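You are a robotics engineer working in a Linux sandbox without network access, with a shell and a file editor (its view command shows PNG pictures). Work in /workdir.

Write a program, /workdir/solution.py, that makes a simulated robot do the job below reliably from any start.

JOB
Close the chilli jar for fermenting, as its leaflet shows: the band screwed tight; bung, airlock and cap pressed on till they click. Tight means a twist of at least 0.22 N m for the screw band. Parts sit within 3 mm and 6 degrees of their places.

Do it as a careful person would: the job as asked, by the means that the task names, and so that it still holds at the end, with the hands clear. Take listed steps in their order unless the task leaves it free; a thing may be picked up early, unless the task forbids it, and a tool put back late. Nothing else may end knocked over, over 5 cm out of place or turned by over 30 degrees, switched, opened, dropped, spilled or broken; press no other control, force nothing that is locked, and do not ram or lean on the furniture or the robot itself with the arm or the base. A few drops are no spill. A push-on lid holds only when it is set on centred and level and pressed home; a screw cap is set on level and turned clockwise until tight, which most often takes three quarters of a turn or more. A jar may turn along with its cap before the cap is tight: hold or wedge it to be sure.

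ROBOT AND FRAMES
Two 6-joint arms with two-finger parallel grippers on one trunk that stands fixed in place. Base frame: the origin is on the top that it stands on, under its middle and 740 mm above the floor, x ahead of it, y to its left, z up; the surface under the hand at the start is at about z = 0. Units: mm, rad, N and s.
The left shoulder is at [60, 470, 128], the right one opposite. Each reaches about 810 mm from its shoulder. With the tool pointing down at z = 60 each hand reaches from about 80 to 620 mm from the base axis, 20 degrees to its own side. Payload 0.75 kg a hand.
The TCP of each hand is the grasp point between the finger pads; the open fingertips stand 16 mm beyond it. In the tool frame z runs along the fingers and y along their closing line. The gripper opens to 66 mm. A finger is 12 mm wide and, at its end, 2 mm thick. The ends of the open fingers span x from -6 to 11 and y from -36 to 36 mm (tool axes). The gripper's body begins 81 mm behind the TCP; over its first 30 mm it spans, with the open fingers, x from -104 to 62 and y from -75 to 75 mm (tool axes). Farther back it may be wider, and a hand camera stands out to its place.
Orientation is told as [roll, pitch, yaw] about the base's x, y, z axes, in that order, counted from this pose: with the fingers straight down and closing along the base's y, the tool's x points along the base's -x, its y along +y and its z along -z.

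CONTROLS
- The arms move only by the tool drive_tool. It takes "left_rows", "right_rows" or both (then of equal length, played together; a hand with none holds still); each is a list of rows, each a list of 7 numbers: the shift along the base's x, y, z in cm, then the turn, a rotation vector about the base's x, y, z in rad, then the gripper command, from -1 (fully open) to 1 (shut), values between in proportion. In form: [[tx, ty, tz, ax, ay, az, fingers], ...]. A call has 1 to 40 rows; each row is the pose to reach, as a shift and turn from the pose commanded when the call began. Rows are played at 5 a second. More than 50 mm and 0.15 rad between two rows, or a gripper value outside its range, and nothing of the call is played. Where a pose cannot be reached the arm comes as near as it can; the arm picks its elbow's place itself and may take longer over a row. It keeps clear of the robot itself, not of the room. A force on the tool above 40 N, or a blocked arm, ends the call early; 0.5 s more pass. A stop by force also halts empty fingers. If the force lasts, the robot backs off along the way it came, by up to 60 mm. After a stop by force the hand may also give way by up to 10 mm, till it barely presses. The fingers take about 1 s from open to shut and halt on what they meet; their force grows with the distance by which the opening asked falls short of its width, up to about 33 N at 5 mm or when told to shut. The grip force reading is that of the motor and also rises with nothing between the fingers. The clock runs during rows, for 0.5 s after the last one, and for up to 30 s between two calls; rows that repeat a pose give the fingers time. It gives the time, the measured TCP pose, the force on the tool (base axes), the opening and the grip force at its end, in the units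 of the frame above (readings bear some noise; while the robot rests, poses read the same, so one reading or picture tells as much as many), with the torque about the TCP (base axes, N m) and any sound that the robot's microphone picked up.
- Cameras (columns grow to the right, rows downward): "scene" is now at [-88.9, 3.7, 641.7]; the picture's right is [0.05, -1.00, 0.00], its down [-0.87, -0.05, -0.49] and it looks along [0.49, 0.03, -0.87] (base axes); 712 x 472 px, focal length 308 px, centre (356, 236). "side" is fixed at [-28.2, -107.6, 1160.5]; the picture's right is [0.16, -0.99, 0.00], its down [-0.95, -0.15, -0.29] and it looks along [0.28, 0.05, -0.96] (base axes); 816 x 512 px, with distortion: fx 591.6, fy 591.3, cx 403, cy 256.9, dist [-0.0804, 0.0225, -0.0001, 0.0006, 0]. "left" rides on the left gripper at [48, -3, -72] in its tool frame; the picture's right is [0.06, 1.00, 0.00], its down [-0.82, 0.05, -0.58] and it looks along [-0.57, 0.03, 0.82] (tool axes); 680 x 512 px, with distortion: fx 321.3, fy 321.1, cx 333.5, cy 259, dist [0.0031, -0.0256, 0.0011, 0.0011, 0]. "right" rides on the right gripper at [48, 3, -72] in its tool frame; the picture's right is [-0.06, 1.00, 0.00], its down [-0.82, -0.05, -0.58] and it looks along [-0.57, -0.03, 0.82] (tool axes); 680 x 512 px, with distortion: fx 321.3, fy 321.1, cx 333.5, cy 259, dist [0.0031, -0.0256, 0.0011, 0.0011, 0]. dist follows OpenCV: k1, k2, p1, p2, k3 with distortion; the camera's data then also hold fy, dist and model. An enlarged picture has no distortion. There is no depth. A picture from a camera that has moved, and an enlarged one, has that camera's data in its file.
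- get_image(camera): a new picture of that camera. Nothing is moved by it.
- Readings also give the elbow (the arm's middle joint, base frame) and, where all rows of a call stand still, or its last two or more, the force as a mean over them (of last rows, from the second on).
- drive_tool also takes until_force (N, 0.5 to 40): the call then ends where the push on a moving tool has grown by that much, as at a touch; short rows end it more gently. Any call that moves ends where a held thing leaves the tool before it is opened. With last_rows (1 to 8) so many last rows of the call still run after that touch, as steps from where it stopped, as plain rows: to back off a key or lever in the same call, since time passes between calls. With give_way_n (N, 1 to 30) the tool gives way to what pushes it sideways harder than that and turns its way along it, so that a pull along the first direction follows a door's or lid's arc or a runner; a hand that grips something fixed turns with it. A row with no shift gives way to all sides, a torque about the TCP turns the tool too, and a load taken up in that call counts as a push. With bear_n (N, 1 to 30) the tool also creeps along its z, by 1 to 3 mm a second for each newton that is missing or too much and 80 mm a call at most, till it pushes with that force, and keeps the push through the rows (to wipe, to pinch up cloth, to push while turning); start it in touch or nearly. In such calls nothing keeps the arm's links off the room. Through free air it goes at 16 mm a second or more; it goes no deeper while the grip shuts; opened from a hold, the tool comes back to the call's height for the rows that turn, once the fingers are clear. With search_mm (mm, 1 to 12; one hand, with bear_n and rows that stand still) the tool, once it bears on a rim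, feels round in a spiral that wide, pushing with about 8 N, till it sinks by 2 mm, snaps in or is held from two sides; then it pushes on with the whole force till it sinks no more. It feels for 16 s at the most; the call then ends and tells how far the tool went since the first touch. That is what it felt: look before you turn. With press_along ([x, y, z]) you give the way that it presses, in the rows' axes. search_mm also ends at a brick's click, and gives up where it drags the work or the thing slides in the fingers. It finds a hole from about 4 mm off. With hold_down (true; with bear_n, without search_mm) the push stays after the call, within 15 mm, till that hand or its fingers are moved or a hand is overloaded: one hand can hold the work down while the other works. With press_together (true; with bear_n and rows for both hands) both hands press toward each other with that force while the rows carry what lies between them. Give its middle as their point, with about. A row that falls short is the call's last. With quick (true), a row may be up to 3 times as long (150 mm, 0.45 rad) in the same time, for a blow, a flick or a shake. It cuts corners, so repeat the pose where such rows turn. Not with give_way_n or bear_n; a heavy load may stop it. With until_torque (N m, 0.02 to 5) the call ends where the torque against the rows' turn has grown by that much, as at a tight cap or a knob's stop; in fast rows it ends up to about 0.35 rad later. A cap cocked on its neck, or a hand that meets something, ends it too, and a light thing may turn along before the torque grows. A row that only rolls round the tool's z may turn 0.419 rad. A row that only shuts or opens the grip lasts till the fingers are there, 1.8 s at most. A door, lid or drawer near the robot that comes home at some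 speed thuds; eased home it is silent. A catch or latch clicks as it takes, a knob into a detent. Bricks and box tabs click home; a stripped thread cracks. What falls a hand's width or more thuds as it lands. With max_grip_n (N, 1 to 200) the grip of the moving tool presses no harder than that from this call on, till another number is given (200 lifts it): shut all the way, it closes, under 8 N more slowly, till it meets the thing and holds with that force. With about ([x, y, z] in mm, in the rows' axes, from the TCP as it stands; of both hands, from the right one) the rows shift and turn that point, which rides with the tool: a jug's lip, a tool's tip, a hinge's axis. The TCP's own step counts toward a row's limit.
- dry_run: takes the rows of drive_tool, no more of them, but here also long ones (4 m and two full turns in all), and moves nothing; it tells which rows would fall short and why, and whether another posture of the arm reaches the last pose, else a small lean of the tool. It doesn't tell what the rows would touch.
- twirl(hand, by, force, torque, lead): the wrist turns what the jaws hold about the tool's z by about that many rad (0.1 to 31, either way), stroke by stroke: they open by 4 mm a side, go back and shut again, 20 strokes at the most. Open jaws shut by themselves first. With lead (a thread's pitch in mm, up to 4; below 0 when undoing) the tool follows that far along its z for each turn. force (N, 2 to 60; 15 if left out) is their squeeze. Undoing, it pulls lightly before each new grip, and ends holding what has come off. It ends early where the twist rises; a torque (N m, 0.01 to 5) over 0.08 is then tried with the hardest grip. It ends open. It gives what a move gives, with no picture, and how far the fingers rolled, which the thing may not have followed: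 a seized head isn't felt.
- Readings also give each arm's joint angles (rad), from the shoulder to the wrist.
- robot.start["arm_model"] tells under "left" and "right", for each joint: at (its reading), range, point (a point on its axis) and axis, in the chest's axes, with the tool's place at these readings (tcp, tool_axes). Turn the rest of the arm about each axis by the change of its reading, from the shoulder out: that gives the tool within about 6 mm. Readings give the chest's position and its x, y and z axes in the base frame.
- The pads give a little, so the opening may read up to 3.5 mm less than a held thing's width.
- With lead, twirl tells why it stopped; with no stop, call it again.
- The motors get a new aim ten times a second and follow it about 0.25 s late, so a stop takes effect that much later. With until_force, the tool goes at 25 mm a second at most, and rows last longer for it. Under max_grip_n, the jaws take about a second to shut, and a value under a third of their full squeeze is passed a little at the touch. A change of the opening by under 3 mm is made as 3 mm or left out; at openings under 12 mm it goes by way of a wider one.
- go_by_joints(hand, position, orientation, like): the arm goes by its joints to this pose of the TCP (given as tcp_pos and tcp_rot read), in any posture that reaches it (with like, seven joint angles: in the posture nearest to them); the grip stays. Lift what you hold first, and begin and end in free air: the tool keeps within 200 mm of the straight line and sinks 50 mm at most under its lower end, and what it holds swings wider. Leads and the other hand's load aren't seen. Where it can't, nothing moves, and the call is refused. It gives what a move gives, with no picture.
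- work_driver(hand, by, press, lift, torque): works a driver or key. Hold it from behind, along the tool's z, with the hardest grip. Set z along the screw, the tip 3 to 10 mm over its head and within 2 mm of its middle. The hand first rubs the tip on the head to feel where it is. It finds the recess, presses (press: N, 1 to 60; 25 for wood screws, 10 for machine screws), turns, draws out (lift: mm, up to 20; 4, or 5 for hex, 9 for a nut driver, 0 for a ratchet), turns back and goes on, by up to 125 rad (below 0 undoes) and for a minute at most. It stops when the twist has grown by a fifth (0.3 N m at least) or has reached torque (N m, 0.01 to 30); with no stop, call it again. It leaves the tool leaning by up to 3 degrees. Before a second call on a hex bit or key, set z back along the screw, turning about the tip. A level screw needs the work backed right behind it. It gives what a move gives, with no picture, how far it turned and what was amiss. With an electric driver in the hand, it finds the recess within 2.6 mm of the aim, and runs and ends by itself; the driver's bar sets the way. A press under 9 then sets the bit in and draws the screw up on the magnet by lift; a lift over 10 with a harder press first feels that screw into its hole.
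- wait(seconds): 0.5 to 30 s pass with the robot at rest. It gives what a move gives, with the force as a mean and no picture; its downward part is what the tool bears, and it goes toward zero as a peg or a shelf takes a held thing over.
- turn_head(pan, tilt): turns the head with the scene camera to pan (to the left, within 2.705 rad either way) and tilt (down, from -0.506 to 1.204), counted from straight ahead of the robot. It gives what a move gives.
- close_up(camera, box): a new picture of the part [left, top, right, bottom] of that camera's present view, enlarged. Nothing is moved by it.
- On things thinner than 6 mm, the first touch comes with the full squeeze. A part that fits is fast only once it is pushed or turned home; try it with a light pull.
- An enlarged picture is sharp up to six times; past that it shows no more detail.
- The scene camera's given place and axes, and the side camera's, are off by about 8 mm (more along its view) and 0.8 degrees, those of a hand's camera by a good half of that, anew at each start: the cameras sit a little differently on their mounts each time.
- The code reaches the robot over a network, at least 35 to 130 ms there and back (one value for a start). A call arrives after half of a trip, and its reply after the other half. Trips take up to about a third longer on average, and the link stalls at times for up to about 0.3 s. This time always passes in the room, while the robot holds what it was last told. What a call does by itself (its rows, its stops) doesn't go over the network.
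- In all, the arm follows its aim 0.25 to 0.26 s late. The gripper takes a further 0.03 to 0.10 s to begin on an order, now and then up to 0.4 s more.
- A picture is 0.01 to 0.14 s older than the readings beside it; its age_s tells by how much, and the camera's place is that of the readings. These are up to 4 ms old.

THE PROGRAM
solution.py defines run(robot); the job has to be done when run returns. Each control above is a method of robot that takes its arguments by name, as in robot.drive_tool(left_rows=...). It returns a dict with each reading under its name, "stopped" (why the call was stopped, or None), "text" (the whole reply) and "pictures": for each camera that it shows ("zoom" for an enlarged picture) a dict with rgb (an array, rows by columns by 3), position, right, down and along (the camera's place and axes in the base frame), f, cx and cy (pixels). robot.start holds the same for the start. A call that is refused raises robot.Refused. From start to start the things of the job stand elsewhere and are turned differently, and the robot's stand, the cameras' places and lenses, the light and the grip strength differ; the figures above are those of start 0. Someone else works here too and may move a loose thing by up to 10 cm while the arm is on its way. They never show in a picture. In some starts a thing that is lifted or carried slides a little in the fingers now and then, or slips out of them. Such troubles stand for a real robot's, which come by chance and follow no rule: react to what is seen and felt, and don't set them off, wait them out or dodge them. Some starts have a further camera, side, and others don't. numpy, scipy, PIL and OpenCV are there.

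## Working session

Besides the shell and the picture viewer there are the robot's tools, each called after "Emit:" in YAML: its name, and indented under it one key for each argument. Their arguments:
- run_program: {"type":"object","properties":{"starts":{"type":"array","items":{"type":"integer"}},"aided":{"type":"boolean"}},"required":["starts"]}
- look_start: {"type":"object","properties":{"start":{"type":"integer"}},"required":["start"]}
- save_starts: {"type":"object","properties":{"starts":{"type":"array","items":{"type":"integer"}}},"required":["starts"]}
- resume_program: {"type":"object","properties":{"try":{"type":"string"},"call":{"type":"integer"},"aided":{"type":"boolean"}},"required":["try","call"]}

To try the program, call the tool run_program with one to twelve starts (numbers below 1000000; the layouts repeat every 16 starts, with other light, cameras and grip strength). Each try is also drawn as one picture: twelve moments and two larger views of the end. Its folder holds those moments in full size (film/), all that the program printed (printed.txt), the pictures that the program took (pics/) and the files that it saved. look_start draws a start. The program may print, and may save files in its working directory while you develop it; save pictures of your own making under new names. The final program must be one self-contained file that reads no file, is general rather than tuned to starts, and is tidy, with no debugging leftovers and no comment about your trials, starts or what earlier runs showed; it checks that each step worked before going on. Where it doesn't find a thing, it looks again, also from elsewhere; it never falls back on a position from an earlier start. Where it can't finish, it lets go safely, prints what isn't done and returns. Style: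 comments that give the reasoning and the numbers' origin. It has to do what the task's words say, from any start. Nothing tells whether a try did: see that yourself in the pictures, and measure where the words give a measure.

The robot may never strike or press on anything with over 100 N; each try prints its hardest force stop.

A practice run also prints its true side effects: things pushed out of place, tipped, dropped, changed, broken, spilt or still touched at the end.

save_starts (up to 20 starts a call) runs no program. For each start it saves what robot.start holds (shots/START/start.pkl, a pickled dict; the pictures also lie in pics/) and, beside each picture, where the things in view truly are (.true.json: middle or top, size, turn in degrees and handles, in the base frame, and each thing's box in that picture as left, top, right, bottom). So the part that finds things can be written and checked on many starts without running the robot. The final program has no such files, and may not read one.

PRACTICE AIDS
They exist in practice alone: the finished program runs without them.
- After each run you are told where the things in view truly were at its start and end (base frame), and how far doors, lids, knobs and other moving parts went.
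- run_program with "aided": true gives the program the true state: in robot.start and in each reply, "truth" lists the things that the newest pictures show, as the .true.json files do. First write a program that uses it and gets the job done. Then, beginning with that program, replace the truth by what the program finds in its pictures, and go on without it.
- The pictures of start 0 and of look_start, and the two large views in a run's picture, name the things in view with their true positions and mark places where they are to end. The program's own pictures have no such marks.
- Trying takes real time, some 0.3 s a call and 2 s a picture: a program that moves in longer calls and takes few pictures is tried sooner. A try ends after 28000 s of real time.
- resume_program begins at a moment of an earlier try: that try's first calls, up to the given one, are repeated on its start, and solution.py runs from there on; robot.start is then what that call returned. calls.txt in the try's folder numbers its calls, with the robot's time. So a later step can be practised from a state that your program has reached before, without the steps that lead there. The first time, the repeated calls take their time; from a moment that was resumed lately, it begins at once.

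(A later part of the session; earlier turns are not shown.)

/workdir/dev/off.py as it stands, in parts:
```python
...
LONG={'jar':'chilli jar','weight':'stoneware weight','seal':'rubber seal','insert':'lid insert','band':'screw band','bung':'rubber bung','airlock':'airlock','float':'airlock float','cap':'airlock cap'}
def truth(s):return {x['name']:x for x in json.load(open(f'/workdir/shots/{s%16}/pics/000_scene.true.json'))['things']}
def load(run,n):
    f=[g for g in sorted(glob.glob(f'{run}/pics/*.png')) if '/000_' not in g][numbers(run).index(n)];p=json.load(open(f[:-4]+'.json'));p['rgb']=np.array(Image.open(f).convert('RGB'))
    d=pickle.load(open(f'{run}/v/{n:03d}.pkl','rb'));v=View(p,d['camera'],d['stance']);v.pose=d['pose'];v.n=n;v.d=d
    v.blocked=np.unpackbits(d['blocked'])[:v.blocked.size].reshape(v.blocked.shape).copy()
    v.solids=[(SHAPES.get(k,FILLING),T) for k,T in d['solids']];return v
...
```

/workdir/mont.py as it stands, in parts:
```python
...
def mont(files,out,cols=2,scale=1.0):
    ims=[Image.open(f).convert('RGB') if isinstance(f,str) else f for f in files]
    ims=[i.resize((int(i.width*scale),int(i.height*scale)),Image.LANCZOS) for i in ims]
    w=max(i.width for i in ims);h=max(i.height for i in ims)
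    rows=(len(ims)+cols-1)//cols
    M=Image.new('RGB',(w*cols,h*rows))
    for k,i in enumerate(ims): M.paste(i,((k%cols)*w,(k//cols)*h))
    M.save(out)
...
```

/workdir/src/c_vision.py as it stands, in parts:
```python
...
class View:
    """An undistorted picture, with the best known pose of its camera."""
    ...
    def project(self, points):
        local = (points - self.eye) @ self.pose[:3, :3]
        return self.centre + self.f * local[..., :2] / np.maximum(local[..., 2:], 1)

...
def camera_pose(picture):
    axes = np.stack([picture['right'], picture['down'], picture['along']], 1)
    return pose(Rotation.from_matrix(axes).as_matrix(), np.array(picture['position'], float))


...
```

```bash
cd /workdir && cat src/h_job.py; cat build.py dev/hooks.py dev/x1.py dev/x2.py dev/off.py dev/d1.py dev/mv.py
```

```text
# ---------------------------------------------------------------- the job

Part = namedtuple('Part', 'onto seat rim width grip squeeze leans')
PARTS = {
    'weight': Part('jar', 77, 106.5, 14, 14.5, 20, (0,)),
    'seal': Part('jar', 104, 106.5, 52, 0.5, 3, (0,)),
    'insert': Part('jar', 103, 108, 26, 10, 20, (0, 15)),
    'band': Part('jar', 94.3, 112, 60.4, 6, 33, (0,)),
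    'bung': Part('insert', 9, 17, 23, 10.5, 33, (0, 15, 30)),
    'airlock': Part('bung', 2, 18, 32, 42, 33, (0, 15, 30)),
    'float': Part('airlock', 20, 66, 20, 30, 12, (0, 15, 30)),
    'cap': Part('airlock', 56, 66, 39, 3.5, 33, (0, 15, 30)),
}
SPINS = pose(spin(Z, np.radians(np.arange(0, 360, 15))))
Plan = namedtuple('Plan', 'cost arm hold pick place')


class Thing:
    def __init__(self, name):
        self.name, self.shape, self.part = name, SHAPES[name], PARTS.get(name)
        self.pose, self.mark, self.fitted = None, None, False

    @property
    def middle(self):
        return apply(self.pose, self.shape.middle[None])[0]

    def corners(self, T=None, margin=0.0):
        r, h = self.shape.radius + margin, self.shape.height
        ring = r * spin(Z, np.arange(8) * np.pi / 4)[..., 0]
        return apply(self.pose if T is None else T, np.vstack([ring - Z * margin, ring + Z * (h + margin)]))

    def posts(self):
        if self.name == 'jar':
            return [(*self.pose[:2, 3], 38, 86), (*self.pose[:2, 3], 28, 107)]
        shape, axis = self.shape, self.pose[:3, 2]
        if abs(axis[2]) > 0.9:
            return [(*self.middle[:2], shape.radius, self.middle[2] + shape.height / 2)]
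        n = int(shape.height / shape.radius) + 1
        spots = apply(self.pose, np.outer((np.arange(n) + 0.5) / n * shape.height, Z))
        return [(x, y, np.hypot(shape.radius, shape.height / n / 2), z + shape.radius) for x, y, z in spots]


class Job:
    def __init__(self, robot):
        self.robot, start = robot, robot.start
        sides = ('left', 'right')
        chains = {side: Chain(start['arm_model'][side], np.array(start['chest position'])) for side in sides}
        mounts = {side: inv(tool_reading(start, side)) @ camera_pose(start['pictures'][side]) for side in sides}
        self.survey = Survey(chains, mounts)
        self.arms = {side: Arm(robot, side, self.survey) for side in sides}
        self.things = {name: Thing(name) for name in SHAPES}
        self.jar = self.things['jar']
        self.fixtures, self.surveyed = [], set()

    # ---- what stands where

    def held(self):
        return [arm.held for arm in self.arms.values() if arm.held]

    def standing(self):
        return [thing for thing in self.things.values() if thing.pose is not None and thing not in self.held()]

    def room(self, without=()):
        posts = self.fixtures + [post for thing in self.standing() if thing not in without for post in thing.posts()]
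        return Room(posts, self.far, self.sides)

    def set_down(self, thing, T):
        """Note a thing's new place on the table; an upright one serves as a landmark."""
        thing.pose, thing.mark = T, None
        if T[2, 2] > 0.99:
            thing.mark = self.survey.new_mark(T[:3, 3], T[2, 3])

    def adjust(self, view):
        before = self.jar.pose
        self.survey.adjust()
        for thing in self.things.values():
            if thing.mark is not None:
                thing.pose = pose(origin=self.survey.marks[thing.mark])
        for thing in self.things.values():
            if thing.fitted:
                thing.pose = shifted(thing.pose, self.jar.pose[:3, 3] - before[:3, 3])
        view.pose = self.survey.camera(view.camera, view.stance)
        self.furnish(view)

    def furnish(self, view):
        view.solids = [(thing.shape, thing.pose) for thing in self.standing()]
        view.solids += [(arm.held.shape, arm.tool @ arm.hold) for arm in self.arms.values() if arm.held]
        if self.jar.pose is not None:
            view.solids.append((FILLING, self.jar.pose))

    def scene_views(self):
        """Enlarged pictures from the head that tile the mat between the arms, with overlap."""
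        self.robot.turn_head(pan=0.15, tilt=1.1)
        lens = self.robot.get_image(camera='scene')['pictures']['scene']
        whole = View(lens, 'scene', camera_pose(lens))
        for x, y in itertools.product((150, 380), (-170, 115, 400)):
            corners = np.array(list(itertools.product((x - 155, x + 155), (y - 185, y + 185), [20])))
            picture = self.robot.close_up(camera='scene', box=frame_box(lens, whole.project(corners)))['pictures']['zoom']
            view = View(picture, 'scene', camera_pose(picture))
            view.pose = self.survey.camera('scene', view.stance)
            yield view

    def track(self, view, thing, slack=3.0):
        """Measure a thing near the place where it is expected."""
        mark = self.jar.mark if thing.fitted else thing.mark
        scatter = self.survey.scatter(view, thing.middle, mark)
        match, T = slide(view, thing.shape, thing.pose, min(3 * scatter + slack, 45))
        found = fit(view, thing.shape, T, [scatter + 3] * 3 + [0.05] * 2)
        return found if found.support > 0.25 and found.share > 0.3 else None

    def sight(self, view):
        """Measure every landmark in the view, the largest first, as each narrows the search for the next."""
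        self.furnish(view)
        seen = {}
        marks = [thing for thing in self.standing() if thing.mark is not None
                 and view.shows(thing.corners(), thing.shape).mean() > 0.5]
        for thing in sorted(marks, key=lambda thing: -thing.shape.span * view.scale(thing.middle)):
            found = thing.shape.span * view.scale(thing.middle) > 25 and self.track(view, thing)
            if found:
                seen[thing] = inv(view.pose) @ found.pose, found
                self.survey.add(view, thing.mark, found)
                self.adjust(view)
        return {thing: found._replace(pose=view.pose @ local) for thing, (local, found) in seen.items()}

    # ---- getting about

    def load(self, arm):
        if arm.held:
            return np.c_[arm.held.corners(arm.hold), np.full(16, 2.0)]

    def travel(self, arm, T):
        arm.travel(self.room().route(arm, self.survey.joints(arm.side, T), self.load(arm)))

    def park(self, arm):
        T = pose(DOWNWARD, arm.chain.shoulder + [240, 0, 190])
        if norm(arm.tool[:3, 3] - T[:3, 3]) > 60:
            self.travel(arm, T)

    def use(self, arm):
        for other in self.arms.values():
            if other is not arm:
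                self.park(other)
        if arm.side not in self.surveyed:
            self.calibrate(arm)

    def calibrate(self, arm):
        """Look at the parts from differently turned and leaned poses, then at the hand's own fingers."""
        arm.open_to(66)
        spots = np.array([thing.middle[:2] for thing in self.standing() if thing.mark is not None])
        near = spots[np.argsort(norm(spots - arm.chain.shoulder[:2], axis=1))[:5]]
        aim = np.r_[(near.mean(0) + self.jar.middle[:2]) / 2, 0]
        out = aim - arm.chain.shoulder
        heading = np.arctan2(out[1], out[0])
        for yaw, lean in ((-1.5, 0.15), (0, -0.35), (0, 0.15), (1.5, 0.15)):
            R = rot(Z * (heading + yaw)) @ rot(Y * lean) @ DOWNWARD
            sightline = R @ unit([-0.35, 0, 1])
            poses = [pose(R, aim - sightline * (height / -sightline[2]) - R @ [48, 0, -72] - unit(out * [1, 1, 0]) * nearer)
                     for nearer in range(0, 300, 30) for height in (250, 290, 330)]
            q = self.survey.joints(arm.side, np.array(poses))
            good = (arm.chain.spare(q) > 0.05) & (self.room().clearance(arm, q, 66) > 40)
            if good.any():
                self.travel(arm, poses[good.argmax()])
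                self.sight(arm.look())
        self.see_fingers(arm)
        self.surveyed.add(arm.side)

    def see_fingers(self, arm):
        arm.open_to(30)
        fingers = Fingers(arm.width)
        view = arm.look(apply(arm.tool, fingers.edges(None)[0] * [1.2, 1.2, 1] + Z * 4))
        view.blocked[:] = 0
        found = fit(view, fingers, slide(view, fingers, arm.tool, 5)[1], [2.5] * 3 + [0.02] * 3)
        if found.support > 0.4:
            self.survey.add_fingers(view, found)
            self.adjust(view)
        return found

    # ---- choosing hand and grasp

    def hold(self, thing, lean):
        """The part's pose in the tool frame, for a tool that leans by this angle to the part's axis."""
        R = rot(Y * lean) @ DOWNWARD
        deeper = min(thing.shape.height / 10, 6) * abs(np.sin(lean))
        return inv(pose(R, Z * thing.part.grip - R @ (TIP - Z * deeper)))

    def opening(self, thing):
        return min(thing.part.width + 18, Arm.WIDEST)

    def best(self, arm, stations, width, room, load=None):
        """The cheapest of several alternatives; stations are the tool poses that each has to pass."""
        q = self.survey.joints(arm.side, np.array(stations))
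        spare = arm.chain.spare(q).min(0)
        cost = np.full(len(spare), np.inf)
        good = spare > 0.02
        if good.any():
            gap = room.clearance(arm, q[:, good], width, load).min(0)
            cost[good] = np.where(gap > 2, 30 / np.maximum(gap, 1), np.inf) + 0.3 / (spare[good] + 0.1)
            cost[good] += 0.25 * np.abs(q[0, good, 5]) + 0.5 * np.abs(q[0, good, 3])
        return cost.min(), cost.argmin()

    def plan(self, thing, goals, rise, arms=None):
        axis = thing.pose[:3, 2]
        if axis[2] > 0.9:
            starts, leans = thing.pose @ SPINS, [s * a for a in thing.part.leans for s in (1, -1)]
        else:
            across = unit(np.cross(Z, axis))
            starts = np.array([pose(np.c_[np.cross(y, axis), y, axis], thing.pose[:3, 3]) for y in (across, -across)])
            leans = [s * a for a in (40, 50, 60, 70, 80, 90) for s in (1, -1)]
        plans, room = [], self.room([thing])
        stack = self.room([thing] + [t for t in self.standing() if t.fitted or t is self.jar])
        for arm, lean in itertools.product(arms or self.arms.values(), np.radians(sorted(set(leans)))):
            hold = self.hold(thing, lean)
            picks, places = starts @ inv(hold), goals @ inv(hold)
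            back = picks @ pose(origin=-Z * 60)
            cost, i = self.best(arm, [picks, back, shifted(picks, Z * 40)], self.opening(thing), room)
            more, j = self.best(arm, [places, shifted(places, Z * rise)], self.opening(thing), stack)
            cost += more + 4 * abs(lean) + 2 * (arm.side not in self.surveyed)
            if cost < np.inf:
                plans.append(Plan(cost, arm, hold, picks[i], places[j]))
        return min(plans, key=lambda plan: plan.cost, default=None)

    # ---- picking and placing

    def rest(self, found, level, sigma=0.6):
        """A fitted pose, drawn toward the known level and slope of the thing at rest."""
        T = found.pose
        axis = T[:3, 2]
        want = Z * np.sign(axis[2]) if abs(axis[2]) > 0.7 else unit(axis * [1, 1, 0])
        rows = [np.r_[T[2, :3], 0, 0] / sigma]
        pulls = [(level - T[2, 3]) / sigma]
        for about in (X, Y) if abs(axis[2]) > 0.7 else [unit(np.cross(Z, axis))]:
            rows.append(np.r_[0, 0, 0, about @ T[:3, :2]] / 0.006)
            pulls.append(about @ swing(axis, want) / 0.006)
        rows = np.array(rows)
        step = np.linalg.solve(found.sureness + rows.T @ rows, rows.T @ pulls)
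        return T @ pose(rot(np.r_[step[3:], 0]), step[:3])

    def measure(self, view, thing):
        found = self.sight(view).get(thing) if thing.mark is not None else self.track(view, thing, 8)
        if not found:
            raise Trouble('the %s is not where it was' % thing.name)
        return self.rest(found, thing.pose[2, 3])

    def grasp_pose(self, thing, T, plan):
        """The planned grasp, carried over to the thing's newly measured pose T."""
        planned = plan.pick @ plan.hold
        if abs(T[2, 2]) > 0.9:
            return shifted(plan.pick, T[:3, 3] - planned[:3, 3])
        turn = swing(unit(planned[:3, 2] * [1, 1, 0]), unit(T[:3, 2] * [1, 1, 0]))
        return shifted(turned(plan.pick, turn, planned[:3, 3]), T[:3, 3] - planned[:3, 3])

    def approach(self, thing, plan):
        arm = plan.arm
        arm.open_to(66)
        self.travel(arm, plan.pick @ pose(origin=-Z * 75))
        view = arm.look()
        self.furnish(view)
        grasp = self.grasp_pose(thing, self.measure(view, thing), plan)
        arm.go(grasp @ pose(origin=-Z * 30))
        view = arm.look(thing.corners(margin=8))
        self.furnish(view)
        grasp = self.grasp_pose(thing, self.measure(view, thing), plan)
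        arm.open_to(self.opening(thing))
        return grasp

    def pick(self, thing, plan):
        arm = plan.arm
        grasp = self.approach(thing, plan)
        arm.go(grasp @ pose(origin=-Z * 17), 0.8)
        arm.go(grasp @ pose(origin=-Z * 6), 1.5)
        arm.go(grasp, 0.8)
        arm.squeeze(thing.part.squeeze)
        arm.held, arm.hold, thing.mark = thing, plan.hold, None
        arm.go(shifted(arm.tool, Z * 35), 5)

    def see_hold(self, arm, view):
        thing = arm.held
        guess = slide(view, thing.shape, arm.tool @ arm.hold, 4)[1]
        found = fit(view, thing.shape, guess, [2] * 3 + [0.08] * 2)
        if found.support < 0.25:
            raise Trouble('the %s is not seen in the fingers' % thing.name)
        arm.hold = inv(arm.tool) @ found.pose
        self.furnish(view)
        return found

    def aligned(self, arm, place, origin, axis=Z):
        """The tool pose near `place` that puts the held part's origin and axis here."""
        T = place @ arm.hold
        return shifted(turned(place, swing(T[:3, 2], axis), T[:3, 3]), origin - T[:3, 3])

    def aim(self, arm, plan):
        """Measure the held part and what it goes onto in one picture; return the latter's pose."""
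        thing, base = arm.held, self.things[arm.held.part.onto]
        rim = apply(base.pose, thing.part.rim * Z[None])[0]
        view = arm.look(np.vstack([thing.corners(arm.tool @ arm.hold, 4), rim + 40 * SPINS[:, :3, 0]]))
        self.furnish(view)
        self.see_hold(arm, view)
        return self.measure(view, base)

    def bring(self, thing, plan):
        """Carry the part over its seat; return the tool pose that would seat it."""
        arm, part, base = plan.arm, thing.part, self.things[thing.part.onto]
        aside = -unit(plan.place[:3, 0] * [1, 1, 0]) * 18
        self.travel(arm, self.aligned(arm, plan.place, base.pose[:3, 3] + Z * (part.rim + 45) + aside))
        T = self.aim(arm, plan)
        arm.go(self.aligned(arm, plan.place, T[:3, 3] + Z * (part.rim + 18)), 1)
        seated = self.aligned(arm, plan.place, apply(T, part.seat * Z[None])[0])
        arm.go(shifted(seated, Z * (part.rim - part.seat + 8)), 0.8)
        arm.go(shifted(seated, Z * (part.rim - part.seat + 2)), 0.4)
        return seated

    def seat_plan(self, thing):
        part, base = thing.part, self.things[thing.part.onto]
        return self.plan(thing, shifted(SPINS, base.pose[:3, 3] + Z * part.seat), part.rim - part.seat + 45)

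    def let_go(self, arm, gap=5):
        thing = arm.held
        thing.pose = arm.tool @ arm.hold
        arm.open_to(thing.part.width + gap)
        arm.held = None


import glob,sys
src=''.join(open(f).read() for f in sorted(glob.glob('/workdir/src/[a-z]_*.py')))
open('/workdir/dev/main.py','w').write(src.rstrip()+'\n')
if len(sys.argv)>1:
    if sys.argv[1]=='final':open('/workdir/solution.py','w').write(src.rstrip()+'\n')
    else:open('/workdir/solution.py','w').write(src+open('/workdir/dev/hooks.py').read()+'\n'+open('/workdir/dev/'+sys.argv[1]).read())

# ================= dev hooks
import os,re,json,pickle,time,traceback,io
from PIL import Image
np.set_printoptions(precision=2,suppress=True,linewidth=220)
START=int(re.search(r'start(\d+)',os.getcwd()).group(1)) if 'start' in os.getcwd() else 0
LOG=open('log.txt','w',buffering=1)
def log(*a):print(*a,file=LOG)
class Spy:
    def __init__(s,r,n=0):s._r=r;s.start=r.start;s.Refused=r.Refused;s.n=n;s.t=r.start['time'];s.last=r.start
    def __getattr__(s,k):
        f=getattr(s._r,k)
        def g(**kw):
            r=f(**kw);s.n+=1;s.t=r.get('time',s.t)
            if 'time' in r:s.last=r
            if k in('drive_tool','twirl','wait'):
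                h='left' if 'left_rows' in kw or kw.get('hand')=='left' else 'right'
                rows=kw.get(h+'_rows',[[0]*7]);o={a:b for a,b in kw.items() if 'rows' not in a}
                extra=[l for l in r['text'].split('\n') if not re.match(r'(time|left_|right_|chest|head|left joints|right joints)',l)]
                log(f'  #{s.n} t{s.t:.0f} {h[0]} n{len(rows)}',np.array(rows[-1][:3])*10,o or '','p',r[h+'_tcp_pos'],'F',r[h+'_wrist_force'],'T',r[h+'_torque'],'w',r[h+'_grip_width'],r[h+'_grasp_force'],*extra)
            return r
        return g
_vi=View.__init__
SPY=[None];VIEWS=[]
def _init(self,picture,camera,stance):
    _vi(self,picture,camera,stance);self.n=SPY[0].n if SPY[0] else 0;self.drawn=[];self.picture=picture
    flush();VIEWS.append(self)
View.__init__=_init
def flush():
    while VIEWS:
        v=VIEWS.pop();im=v.rgb.copy()
        for px,col in v.drawn:
            for p in px:cv2.circle(im,tuple(np.round(p*8).astype(int)),5,col,-1,cv2.LINE_AA,3)
        cv2.drawContours(im,cv2.findContours(v.blocked,cv2.RETR_LIST,cv2.CHAIN_APPROX_SIMPLE)[0],-1,(0,160,255),1)
        cv2.putText(im,str(v.n),(5,22),0,.8,(255,0,255),2)
        os.makedirs('v',exist_ok=True);Image.fromarray(im).save(f'v/{v.n:03d}.jpg',quality=88)
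        d=dict(camera=v.camera,stance=v.stance,pose=v.pose,blocked=np.packbits(v.blocked),solids=[(NAMES.get(id(s),'fill'),T) for s,T in v.solids],fits=getattr(v,'fits',[]))
        pickle.dump(d,open(f'v/{v.n:03d}.pkl','wb'))
NAMES={id(s):n for n,s in SHAPES.items()}
_fit=fit
def fit(view,shape,guess,sigma,*a,**k):
    f=_fit(view,shape,guess,sigma,*a,**k);nm=NAMES.get(id(shape),'fingers')
    if f.pose is not None:
        if f.support>.2:view.drawn.append((outline(view,shape,f.pose)[1][::2],(0,255,0)))
        view.fits=getattr(view,'fits',[])+[(nm,tuple(f))]
        log(f'  v{view.n} {nm} sup {f.support:.2f} sh {f.share:.2f} at',f.pose[:3,3].round(1),'ax',np.degrees(f.pose[:3,2]).round(1),'d',(f.pose-guess)[:3,3].round(1))
    else:log(f'  v{view.n} {nm} nofit')
    return f
class _P(pickle.Pickler):
    def persistent_id(s,o):
        if isinstance(o,Spy):return ('robot',)
        if isinstance(o,Lathe):return ('shape',NAMES[id(o)])
        if isinstance(o,type) and o.__name__ in('Job','Arm','Thing','Survey','Chain','Plan','Part','Fit'):return ('cls',o.__name__)
class _U(pickle.Unpickler):
    def persistent_load(s,p):return SPY[0] if p[0]=='robot' else SHAPES[p[1]] if p[0]=='shape' else globals()[p[1]]
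def save(name,job,**more):
    _P(open(f'ck_{name}.pkl','wb')).dump((SPY[0].n,SPY[0].start,job,more));log('CHECKPOINT',name,'call',SPY[0].n)
def restore(robot,path):
    SPY[0]=Spy(robot);n,start,job,more=_U(open('/workdir/runs/'+path,'rb')).load();SPY[0].n=n;SPY[0].start=start
    for t in job.things.values():t.part=PARTS.get(t.name)
    return job,more
def truth0():
    t=json.load(open(f'/workdir/shots/{START%16}/pics/000_scene.true.json'));return {x['name']:x for x in next(v for v in t.values() if isinstance(v,list))}
LONG={'jar':'chilli jar','weight':'stoneware weight','seal':'rubber seal','insert':'lid insert','band':'screw band','bung':'rubber bung','airlock':'airlock','float':'airlock float','cap':'airlock cap'}
def seed(job):
    T=truth0();st=job.robot.start
    for n,l in LONG.items():
        t=T[l];th=job.things[n];c=np.array(t['centre'],float)
        if t['tilt']==90:
            a=-np.array([np.cos(np.radians(t['yaw'])),np.sin(np.radians(t['yaw'])),0]);y=np.cross(Z,a)
            job.set_down(th,pose(np.c_[np.cross(y,a),y,a],c-33*a))
        else:job.set_down(th,pose(origin=np.r_[c[:2],t['foot_top_z'][0]]))
    s=job.things['seal'].pose[:2,3]
    job.fixtures=[(370,y,28,28) for y in(-50,-15,20)]+[(*s,50,10)]
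    job.far=495;job.sides=(-300,700)
    v=View(st['pictures']['scene'],'scene',camera_pose(st['pictures']['scene']))
    for th in job.things.values():
        if th.mark is not None:
            job.survey.add(v,th.mark,Fit(th.pose,1,np.diag([.1]*3+[10]*2),1))
    job.adjust(v)
def seed(job):
    T=truth0();st=job.robot.start
    for n,l in LONG.items():
        t=T[l];th=job.things[n];c=np.array(t['centre'],float)
        if t['tilt']==90:
            a=-np.array([np.cos(np.radians(t['yaw'])),np.sin(np.radians(t['yaw'])),0]);y=np.cross(Z,a)
            job.set_down(th,pose(np.c_[np.cross(y,a),y,a],c-33*a))
        else:job.set_down(th,pose(origin=np.r_[c[:2],t['foot_top_z'][0]]))
    s=job.things['seal'].pose[:2,3]
    job.fixtures=[(370,y,28,28) for y in(-50,-15,20)]+[(*s,50,10)]
    job.far=495;job.sides=(-300,700)
    v=View(st['pictures']['scene'],'scene',camera_pose(st['pictures']['scene']))
    for th in job.things.values():
        if th.mark is not None:
            job.survey.add(v,th.mark,Fit(th.pose,1,np.diag([.1]*3+[10]*2),1))
    job.adjust(v)
def run(robot):
    SPY[0]=robot=Spy(robot);job=Job(robot);seed(job)
    try:
        arm=job.arms['left'];job.use(arm);log(job.survey.flaws['left'][:3],job.survey.flaws['left'][3:16]*1000);save('cal',job)
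        th=job.things['weight'];plan=job.seat_plan(th);log('plan',plan.cost,plan.pick,plan.place)
        job.pick(th,plan);save('wp',job,plan=plan)
        seated=job.bring(th,plan);log('hold',arm.hold,plan.hold)
        for dz in(20,10,4,1,-1):
            arm.glide(shifted(seated,Z*dz),6);log(dz,(arm.tool-seated)[:3,3])
        job.let_go(arm);arm.go(shifted(arm.tool,Z*45),4);arm.open_to(66);th.fitted=True
        v=arm.look(job.jar.corners());job.sight(v);job.track(v,th);save('w',job)
        th=job.things['seal'];plan=job.seat_plan(th);g=job.approach(th,plan);save('s',job,plan=plan,g=g)
    except Exception:traceback.print_exc();log(traceback.format_exc())
    flush()
def run(robot):
    SPY[0]=robot=Spy(robot);job=Job(robot);seed(job)
    try:
        for a in job.arms.values():job.park(a)
        for v in job.scene_views():pass
        arm=job.arms['left' if job.jar.pose[1,3]>20 else 'right'];job.use(arm)
        for n in('bung','airlock','seal','insert'):
            th=job.things[n];R=DOWNWARD
            poses=np.array([pose(S[:3,:3]@R,th.middle+Z*h-S[:3,:3]@R@np.array([x,0,0])) for h in(90,130) for x in(5,-30,-70) for S in SPINS[np.random.default_rng(START).permutation(24)]])
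            q=job.survey.joints(arm.side,poses);good=(arm.chain.spare(q)>.05)&(job.room().clearance(arm,q,66)>25)
            if good.any():
                arm.open_to(66);job.travel(arm,poses[good.argmax()]);v=arm.look();job.sight(v)
                v=arm.look(th.corners(margin=14));job.furnish(v);job.track(v,th,8)
        for k in(0,9):
            T=pose(SPINS[k,:3,:3]@DOWNWARD,job.jar.pose[:3,3]+Z*165)
            q=job.survey.joints(arm.side,T)
            if arm.chain.spare(q)>.05 and job.room().clearance(arm,q,66)>15:
                job.travel(arm,T);v=arm.look(job.jar.corners(margin=5));job.sight(v)
        save('end',job)
    except Exception:traceback.print_exc();log(traceback.format_exc())
    flush()
import sys;sys.path.insert(0,'/workdir/dev');sys.path.insert(0,'/workdir')
from main import *
import main,glob,json,pickle,re,time,os
from PIL import Image
from mont import mont
np.set_printoptions(precision=2,suppress=True,linewidth=220)
LONG={'jar':'chilli jar','weight':'stoneware weight','seal':'rubber seal','insert':'lid insert','band':'screw band','bung':'rubber bung','airlock':'airlock','float':'airlock float','cap':'airlock cap'}
def truth(s):return {x['name']:x for x in json.load(open(f'/workdir/shots/{s%16}/pics/000_scene.true.json'))['things']}
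def load(run,n):
    f=[g for g in sorted(glob.glob(f'{run}/pics/*.png')) if '/000_' not in g][numbers(run).index(n)];p=json.load(open(f[:-4]+'.json'));p['rgb']=np.array(Image.open(f).convert('RGB'))
    d=pickle.load(open(f'{run}/v/{n:03d}.pkl','rb'));v=View(p,d['camera'],d['stance']);v.pose=d['pose'];v.n=n;v.d=d
    v.blocked=np.unpackbits(d['blocked'])[:v.blocked.size].reshape(v.blocked.shape).copy()
    v.solids=[(SHAPES.get(k,FILLING),T) for k,T in d['solids']];return v
def numbers(run):return [int(os.path.basename(f)[:3]) for f in sorted(glob.glob(run+'/v/*.pkl')) if '/000.' not in f]
def draw(v,items,crop=None):
    im=v.rgb.copy()
    for sh,T in items:
        for p in outline(v,sh,T)[1][::2]:cv2.circle(im,tuple(np.round(p*8).astype(int)),5,(0,255,0),-1,cv2.LINE_AA,3)
    return Image.fromarray(im)
from off import *
COL=dict(jar='red',weight='white',seal='orange',insert='white',band='yellow',bung='black',airlock='white',float='blue',cap='red')
for run in sorted(glob.glob('/workdir/runs/009*')):
    s=int(run.split('start')[1]);T=truth(s);t0=time.time()
    vs=[v for v in(load(run,n) for n in numbers(run)[:16]) if v.camera=='scene' and v.f>500];out=[]
    for nm,sh in SHAPES.items():
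        ways={'airlock':('side',),'bung':('up','down')}.get(nm,('up',));good=[0];bad=[(0,0)];t=T[LONG[nm]];det=''
        for v in vs:
            for l,f in search(v,sh,COL[nm],(-20,-330,520,580),ways):
                m=apply(f.pose,sh.middle[None])[0];m=v.on_level(v.project(m),t['centre'][2]);a=f.pose[:3,2]
                ok=norm(m[:2]-t['centre'][:2])<32
                if t['tilt']==90:ok&=a@[np.cos(np.radians(t['yaw'])),np.sin(np.radians(t['yaw'])),0]<-.95
                else:ok&=a[2]*np.cos(np.radians(t['tilt']))>.9
                good.append(l) if ok else bad.append((l,tuple(m[:2].round().astype(int).tolist())))
        g,b=max(good),max(bad);out.append(f'{nm[:3]} {g:.2f}/{b[0]:.2f}'+(f'{b[1]}' if g<b[0]+.1 else ''))
    print(s,len(vs),f'{time.time()-t0:.0f}s',*out)
import sys,glob
sys.path.insert(0,'/workdir');from mont import mont
run=glob.glob(f'/workdir/runs/{sys.argv[1]}*')[0];cols=int(sys.argv[2]);sc=float(sys.argv[3])
fs=[f'{run}/v/{int(n):03d}.jpg' for n in sys.argv[4:]] or sorted(glob.glob(run+'/v/*.jpg'))
mont(fs,'/workdir/tmp/a.png',cols,sc)
```

View /workdir/start0/pics/000_scene.png

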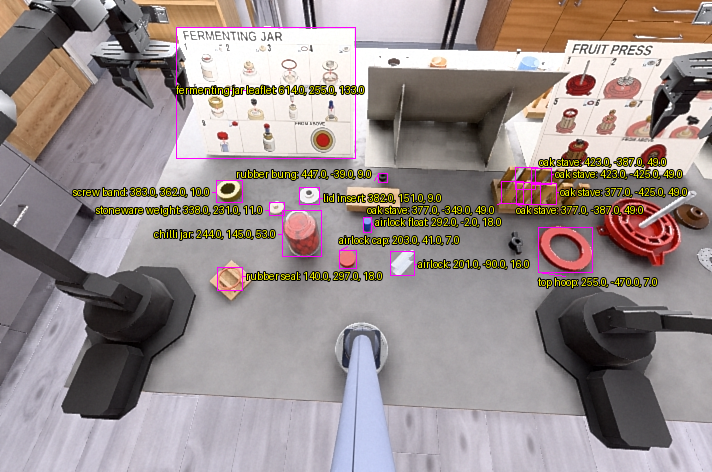

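```bash
cd /workdir && ls runs/002_start0/pics runs/003_start0/pics tmp | head -120; cat shots/0/pics/000_scene.true.json | head -c 3000
```

```text
runs/002_start0/pics:
000_left.json
000_left.png
000_right.json
000_right.png
000_scene.json
000_scene.png
000_side.json
000_side.png
001_zoom.json
001_zoom.png
002_zoom.json
002_zoom.png
003_zoom.json
003_zoom.png
004_zoom.json
004_zoom.png
005_zoom.json
005_zoom.png
006_zoom.json
006_zoom.png
007_zoom.json
007_zoom.png
008_zoom.json
008_zoom.png
009_zoom.json
009_zoom.png

runs/003_start0/pics:
000_left.json
000_left.png
000_right.json
000_right.png
000_scene.json
000_scene.png
000_side.json
000_side.png
002_left.json
002_left.png
004_left.json
004_left.png
005_scene.json
005_scene.png
010_left.json
010_left.png
013_left.json
013_left.png
016_left.json
016_left.png
017_scene.json
017_scene.png

tmp:
D.pkl
a.png
b.png
c.png
o.txt
o0.txt
o16.txt
obs_005_start0.pkl
obs_005_start16.pkl
x_start0
{"time_s": 0.0, "things": [{"name": "chilli jar", "centre": [244.0, 145.0, 53.0], "size": [76.0, 76.0, 106.0], "yaw": 110.0, "tilt": 0, "foot_top_z": [0.0, 107.0], "box": [282, 210, 321, 256]}, {"name": "stoneware weight", "centre": [338.0, 231.0, 11.0], "size": [37.0, 37.0, 22.0], "yaw": -140.0, "tilt": 0, "foot_top_z": [0.0, 22.0], "box": [269, 202, 284, 215]}, {"name": "rubber seal", "centre": [140.0, 297.0, 18.0], "size": [52.0, 52.0, 4.0], "yaw": 55.0, "tilt": 0, "foot_top_z": [16.0, 20.0], "box": [217, 267, 242, 290]}, {"name": "lid insert", "centre": [382.0, 151.0, 9.0], "size": [52.0, 52.0, 17.0], "yaw": -54.0, "tilt": 0, "foot_top_z": [0.0, 17.0], "box": [299, 187, 319, 204]}, {"name": "airlock float", "centre": [292.0, -2.0, 18.0], "size": [20.0, 20.0, 36.0], "yaw": -159.0, "tilt": 0, "foot_top_z": [0.0, 36.0], "box": [363, 217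, 371, 232]}, {"name": "screw band", "centre": [383.0, 362.0, 10.0], "size": [60.0, 60.0, 20.0], "yaw": -52.0, "tilt": 0, "foot_top_z": [0.0, 20.0], "box": [216, 180, 242, 202]}, {"name": "rubber bung", "centre": [447.0, -39.0, 9.0], "size": [23.0, 23.0, 18.0], "yaw": 165.0, "tilt": 0, "foot_top_z": [0.0, 18.0], "box": [378, 173, 387, 182]}, {"name": "airlock", "centre": [201.0, -90.0, 16.0], "size": [32.0, 32.0, 66.0], "yaw": -40.0, "tilt": 90, "foot_top_z": [0.0, 32.0], "box": [390, 251, 414, 275]}, {"name": "airlock cap", "centre": [203.0, 41.0, 7.0], "size": [39.0, 39.0, 13.0], "yaw": -119.0, "tilt": 0, "foot_top_z": [0.0, 13.0], "box": [339, 250, 356, 268]}, {"name": "oak stave", "centre": [377.0, -425.0, 49.0], "size": [10.0, 22.0, 85.0], "yaw": 180.0, "tilt": 0, "foot_top_z": [6.0, 91.0], "box": [531, 183, 556, 204]}, {"name": "fermenting jar leaflet", "centre": [614.0, 255.0, 133.0], "size": [420.0, 193.0, 265.0], "yaw": -89.0, "tilt": 0, "foot_top_z": [0.0, 265.0], "box": [176, 27, 355, 158]}, {"name": "oak stave", "centre": [377.0, -387.0, 49.0], "size": [10.0, 22.0, 85.0], "yaw": 180.0, "tilt": 0, "foot_top_z": [6.0, 91.0], "box": [516, 182, 540, 204]}, {"name": "oak stave", "centre": [423.0, -425.0, 49.0], "size": [10.0, 22.0, 85.0], "yaw": 180.0, "tilt": 0, "foot_top_z": [6.0, 91.0], "box": [531, 168, 551, 184]}, {"name": "oak stave", "centre": [377.0, -349.0, 49.0], "size": [10.0, 22.0, 85.0], "yaw": 180.0, "tilt": 0, "foot_top_z": [6.0, 91.0], "box": [501, 181, 523, 203]}, {"name": "oak stave", "centre": [423.0, -387.0, 49.0], "size": [10.0, 22.0, 85.0], "yaw": 180.0, "tilt": 0, "foot_top_z": [6.0, 91.0], "box": [515, 167, 535, 189]}, {"name": "top hoop", "centre": [255.0, -470.0, 7.0], "size": [113.0, 113.0, 13.0], "yaw": 90.0, "tilt": 0, "foot_top_z": [0.0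, 13.0], "box": [538, 227, 592, 272]}]}
```

```bash
cd /workdir && cat mont.py; python3 -c "
from mont import mont
import glob
mont(sorted(glob.glob('runs/002_start0/pics/00[1-9]_zoom.png')),'tmp/a.png',3,0.6)"
```

```text
import sys
from PIL import Image
def mont(files,out,cols=2,scale=1.0):
    ims=[Image.open(f).convert('RGB') if isinstance(f,str) else f for f in files]
    ims=[i.resize((int(i.width*scale),int(i.height*scale)),Image.LANCZOS) for i in ims]
    w=max(i.width for i in ims);h=max(i.height for i in ims)
    rows=(len(ims)+cols-1)//cols
    M=Image.new('RGB',(w*cols,h*rows))
    for k,i in enumerate(ims): M.paste(i,((k%cols)*w,(k//cols)*h))
    M.save(out)
if __name__=='__main__':
    mont(sys.argv[4:],sys.argv[1],int(sys.argv[2]),float(sys.argv[3]))
```

View /workdir/tmp/a.png

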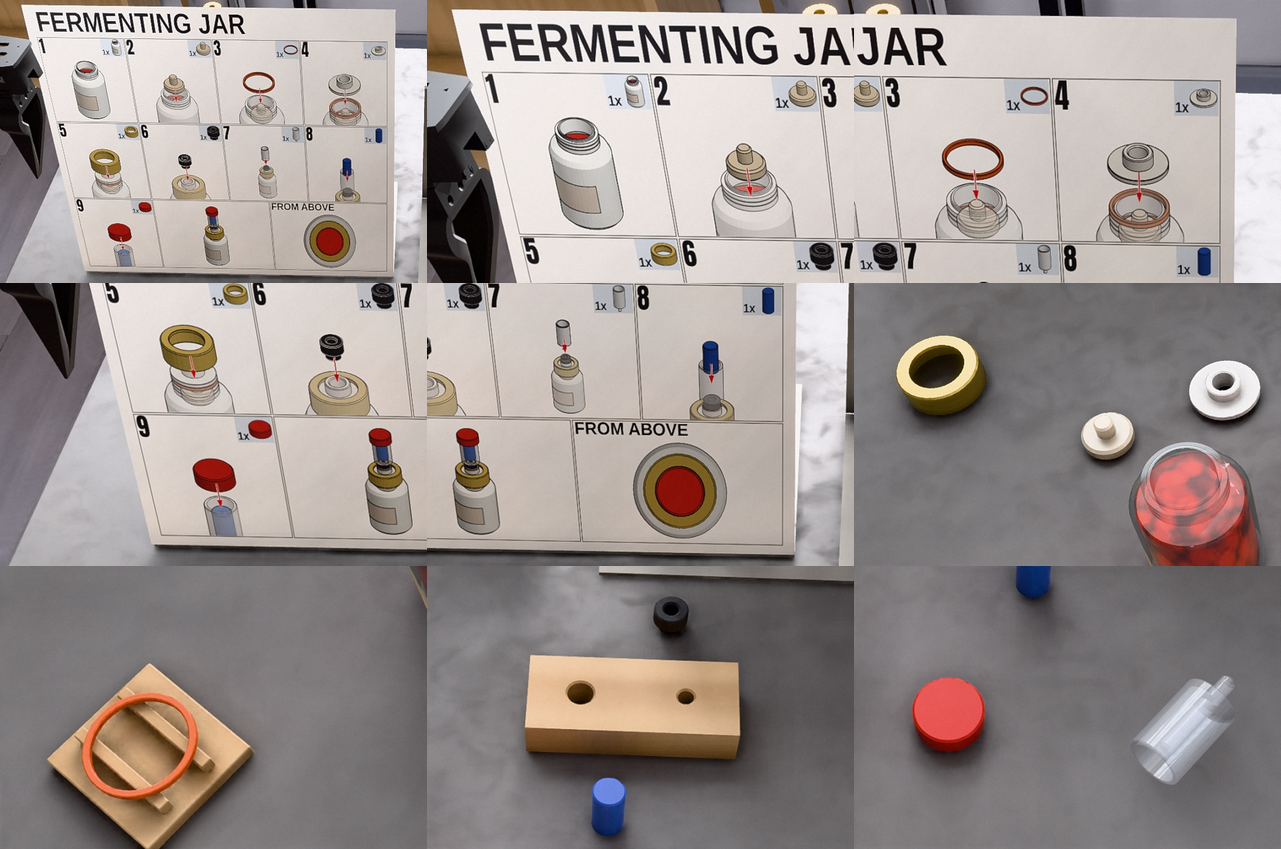

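```bash
cd /workdir && cat > dev/p1.py <<'E'
from off import *
ims=[]
for s in (1,5,7,8,10,11,13,15):
    st=pickle.load(open(f'/workdir/shots/{s}/start.pkl','rb'));p=st['pictures']['scene'];v=View(p,'scene',camera_pose(p))
    g=np.stack(np.meshgrid(np.arange(640,-60,-2.),np.arange(620,-560,-2.),[0],indexing='ij'),-1)[:,:,0]
    px=v.project(g).astype(np.float32);im=cv2.remap(v.rgb,px[...,0],px[...,1],cv2.INTER_LINEAR)
    for x in (400,500):cv2.line(im,(0,(640-x)//2),(600,(640-x)//2),(0,255,0),1)
    cv2.line(im,(460,0),(460,400),(0,255,0),1)
    cv2.putText(im,str(s),(5,22),0,.8,(255,0,255),2);ims.append(Image.fromarray(im))
mont(ims,'/workdir/tmp/a.png',2,1)
E
cd dev && python3 p1.py; python3 -c "
from off import *
for s in range(16):
    T=truth(s);print(s,' '.join('%s(%d,%d)'%(k[:3],*T[l]['centre'][:2]) for k,l in LONG.items()), [ (k[:8],t['centre'][:2],t['yaw']) for k,t in T.items() if 'leaflet' in k])"
```

```text
0 jar(244,145) wei(338,231) sea(140,297) ins(382,151) ban(383,362) bun(447,-39) air(201,-90) flo(292,-2) cap(203,41) [('fermenti', [614.0, 255.0], -89.0)]
1 jar(191,40) wei(412,370) sea(282,394) ins(314,305) ban(302,211) bun(261,273) air(450,-103) flo(217,194) cap(104,-121) []
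2 jar(246,176) wei(362,274) sea(210,343) ins(455,103) ban(339,375) bun(219,-53) air(201,244) flo(269,91) cap(283,-137) [('fermenti', [609.0, 279.0], -88.0), ('coffee t', [586.0, -200.0], 90.0)]
3 jar(139,13) wei(346,130) sea(263,368) ins(80,149) ban(327,228) bun(284,205) air(203,-61) flo(215,270) cap(461,216) []
4 jar(148,17) wei(295,137) sea(176,263) ins(405,222) ban(330,337) bun(176,95) air(275,-110) flo(278,201) cap(242,30) []
5 jar(35,105) wei(353,254) sea(122,291) ins(293,39) ban(427,379) bun(196,-124) air(433,212) flo(205,23) cap(217,88) []
6 jar(230,118) wei(139,200) sea(312,313) ins(269,421) ban(127,309) bun(232,-9) air(235,-63) flo(360,144) cap(101,74) [('fermenti', [559.0, 313.0], -98.0)]
7 jar(239,-95) wei(393,186) sea(271,403) ins(391,363) ban(258,71) bun(263,155) air(166,107) flo(335,154) cap(138,-10) [('coffee t', [586.0, -200.0], 90.0), ('fermenti', [644.0, 286.0], -85.0)]
8 jar(121,-122) wei(175,152) sea(178,231) ins(93,104) ban(341,257) bun(285,24) air(336,142) flo(289,-26) cap(246,114) [('coffee t', [586.0, -200.0], 90.0)]
9 jar(298,150) wei(214,81) sea(336,375) ins(181,213) ban(413,235) bun(407,-128) air(299,262) flo(218,-13) cap(176,-87) [('fermenti', [636.0, 280.0], -76.0), ('coffee t', [586.0, -200.0], 90.0)]
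10 jar(350,147) wei(265,463) sea(209,383) ins(376,298) ban(467,322) bun(443,58) air(267,187) flo(185,-26) cap(246,26) [('coffee t', [586.0, -200.0], 90.0), ('fermenti', [646.0, 301.0], -88.0)]
11 jar(218,196) wei(409,369) sea(240,331) ins(269,-47) ban(433,104) bun(458,37) air(194,-101) flo(326,196) cap(331,-235) []
12 jar(197,215) wei(415,395) sea(202,383) ins(311,129) ban(305,413) bun(437,241) air(182,80) flo(420,85) cap(229,-147) []
13 jar(71,123) wei(358,136) sea(261,343) ins(341,240) ban(140,230) bun(250,209) air(196,110) flo(228,-112) cap(275,11) []
14 jar(177,111) wei(249,228) sea(339,400) ins(280,62) ban(336,212) bun(374,241) air(452,278) flo(122,25) cap(182,-176) []
15 jar(216,168) wei(243,-101) sea(123,306) ins(391,140) ban(332,398) bun(345,-148) air(457,-52) flo(142,149) cap(339,-163) []
```

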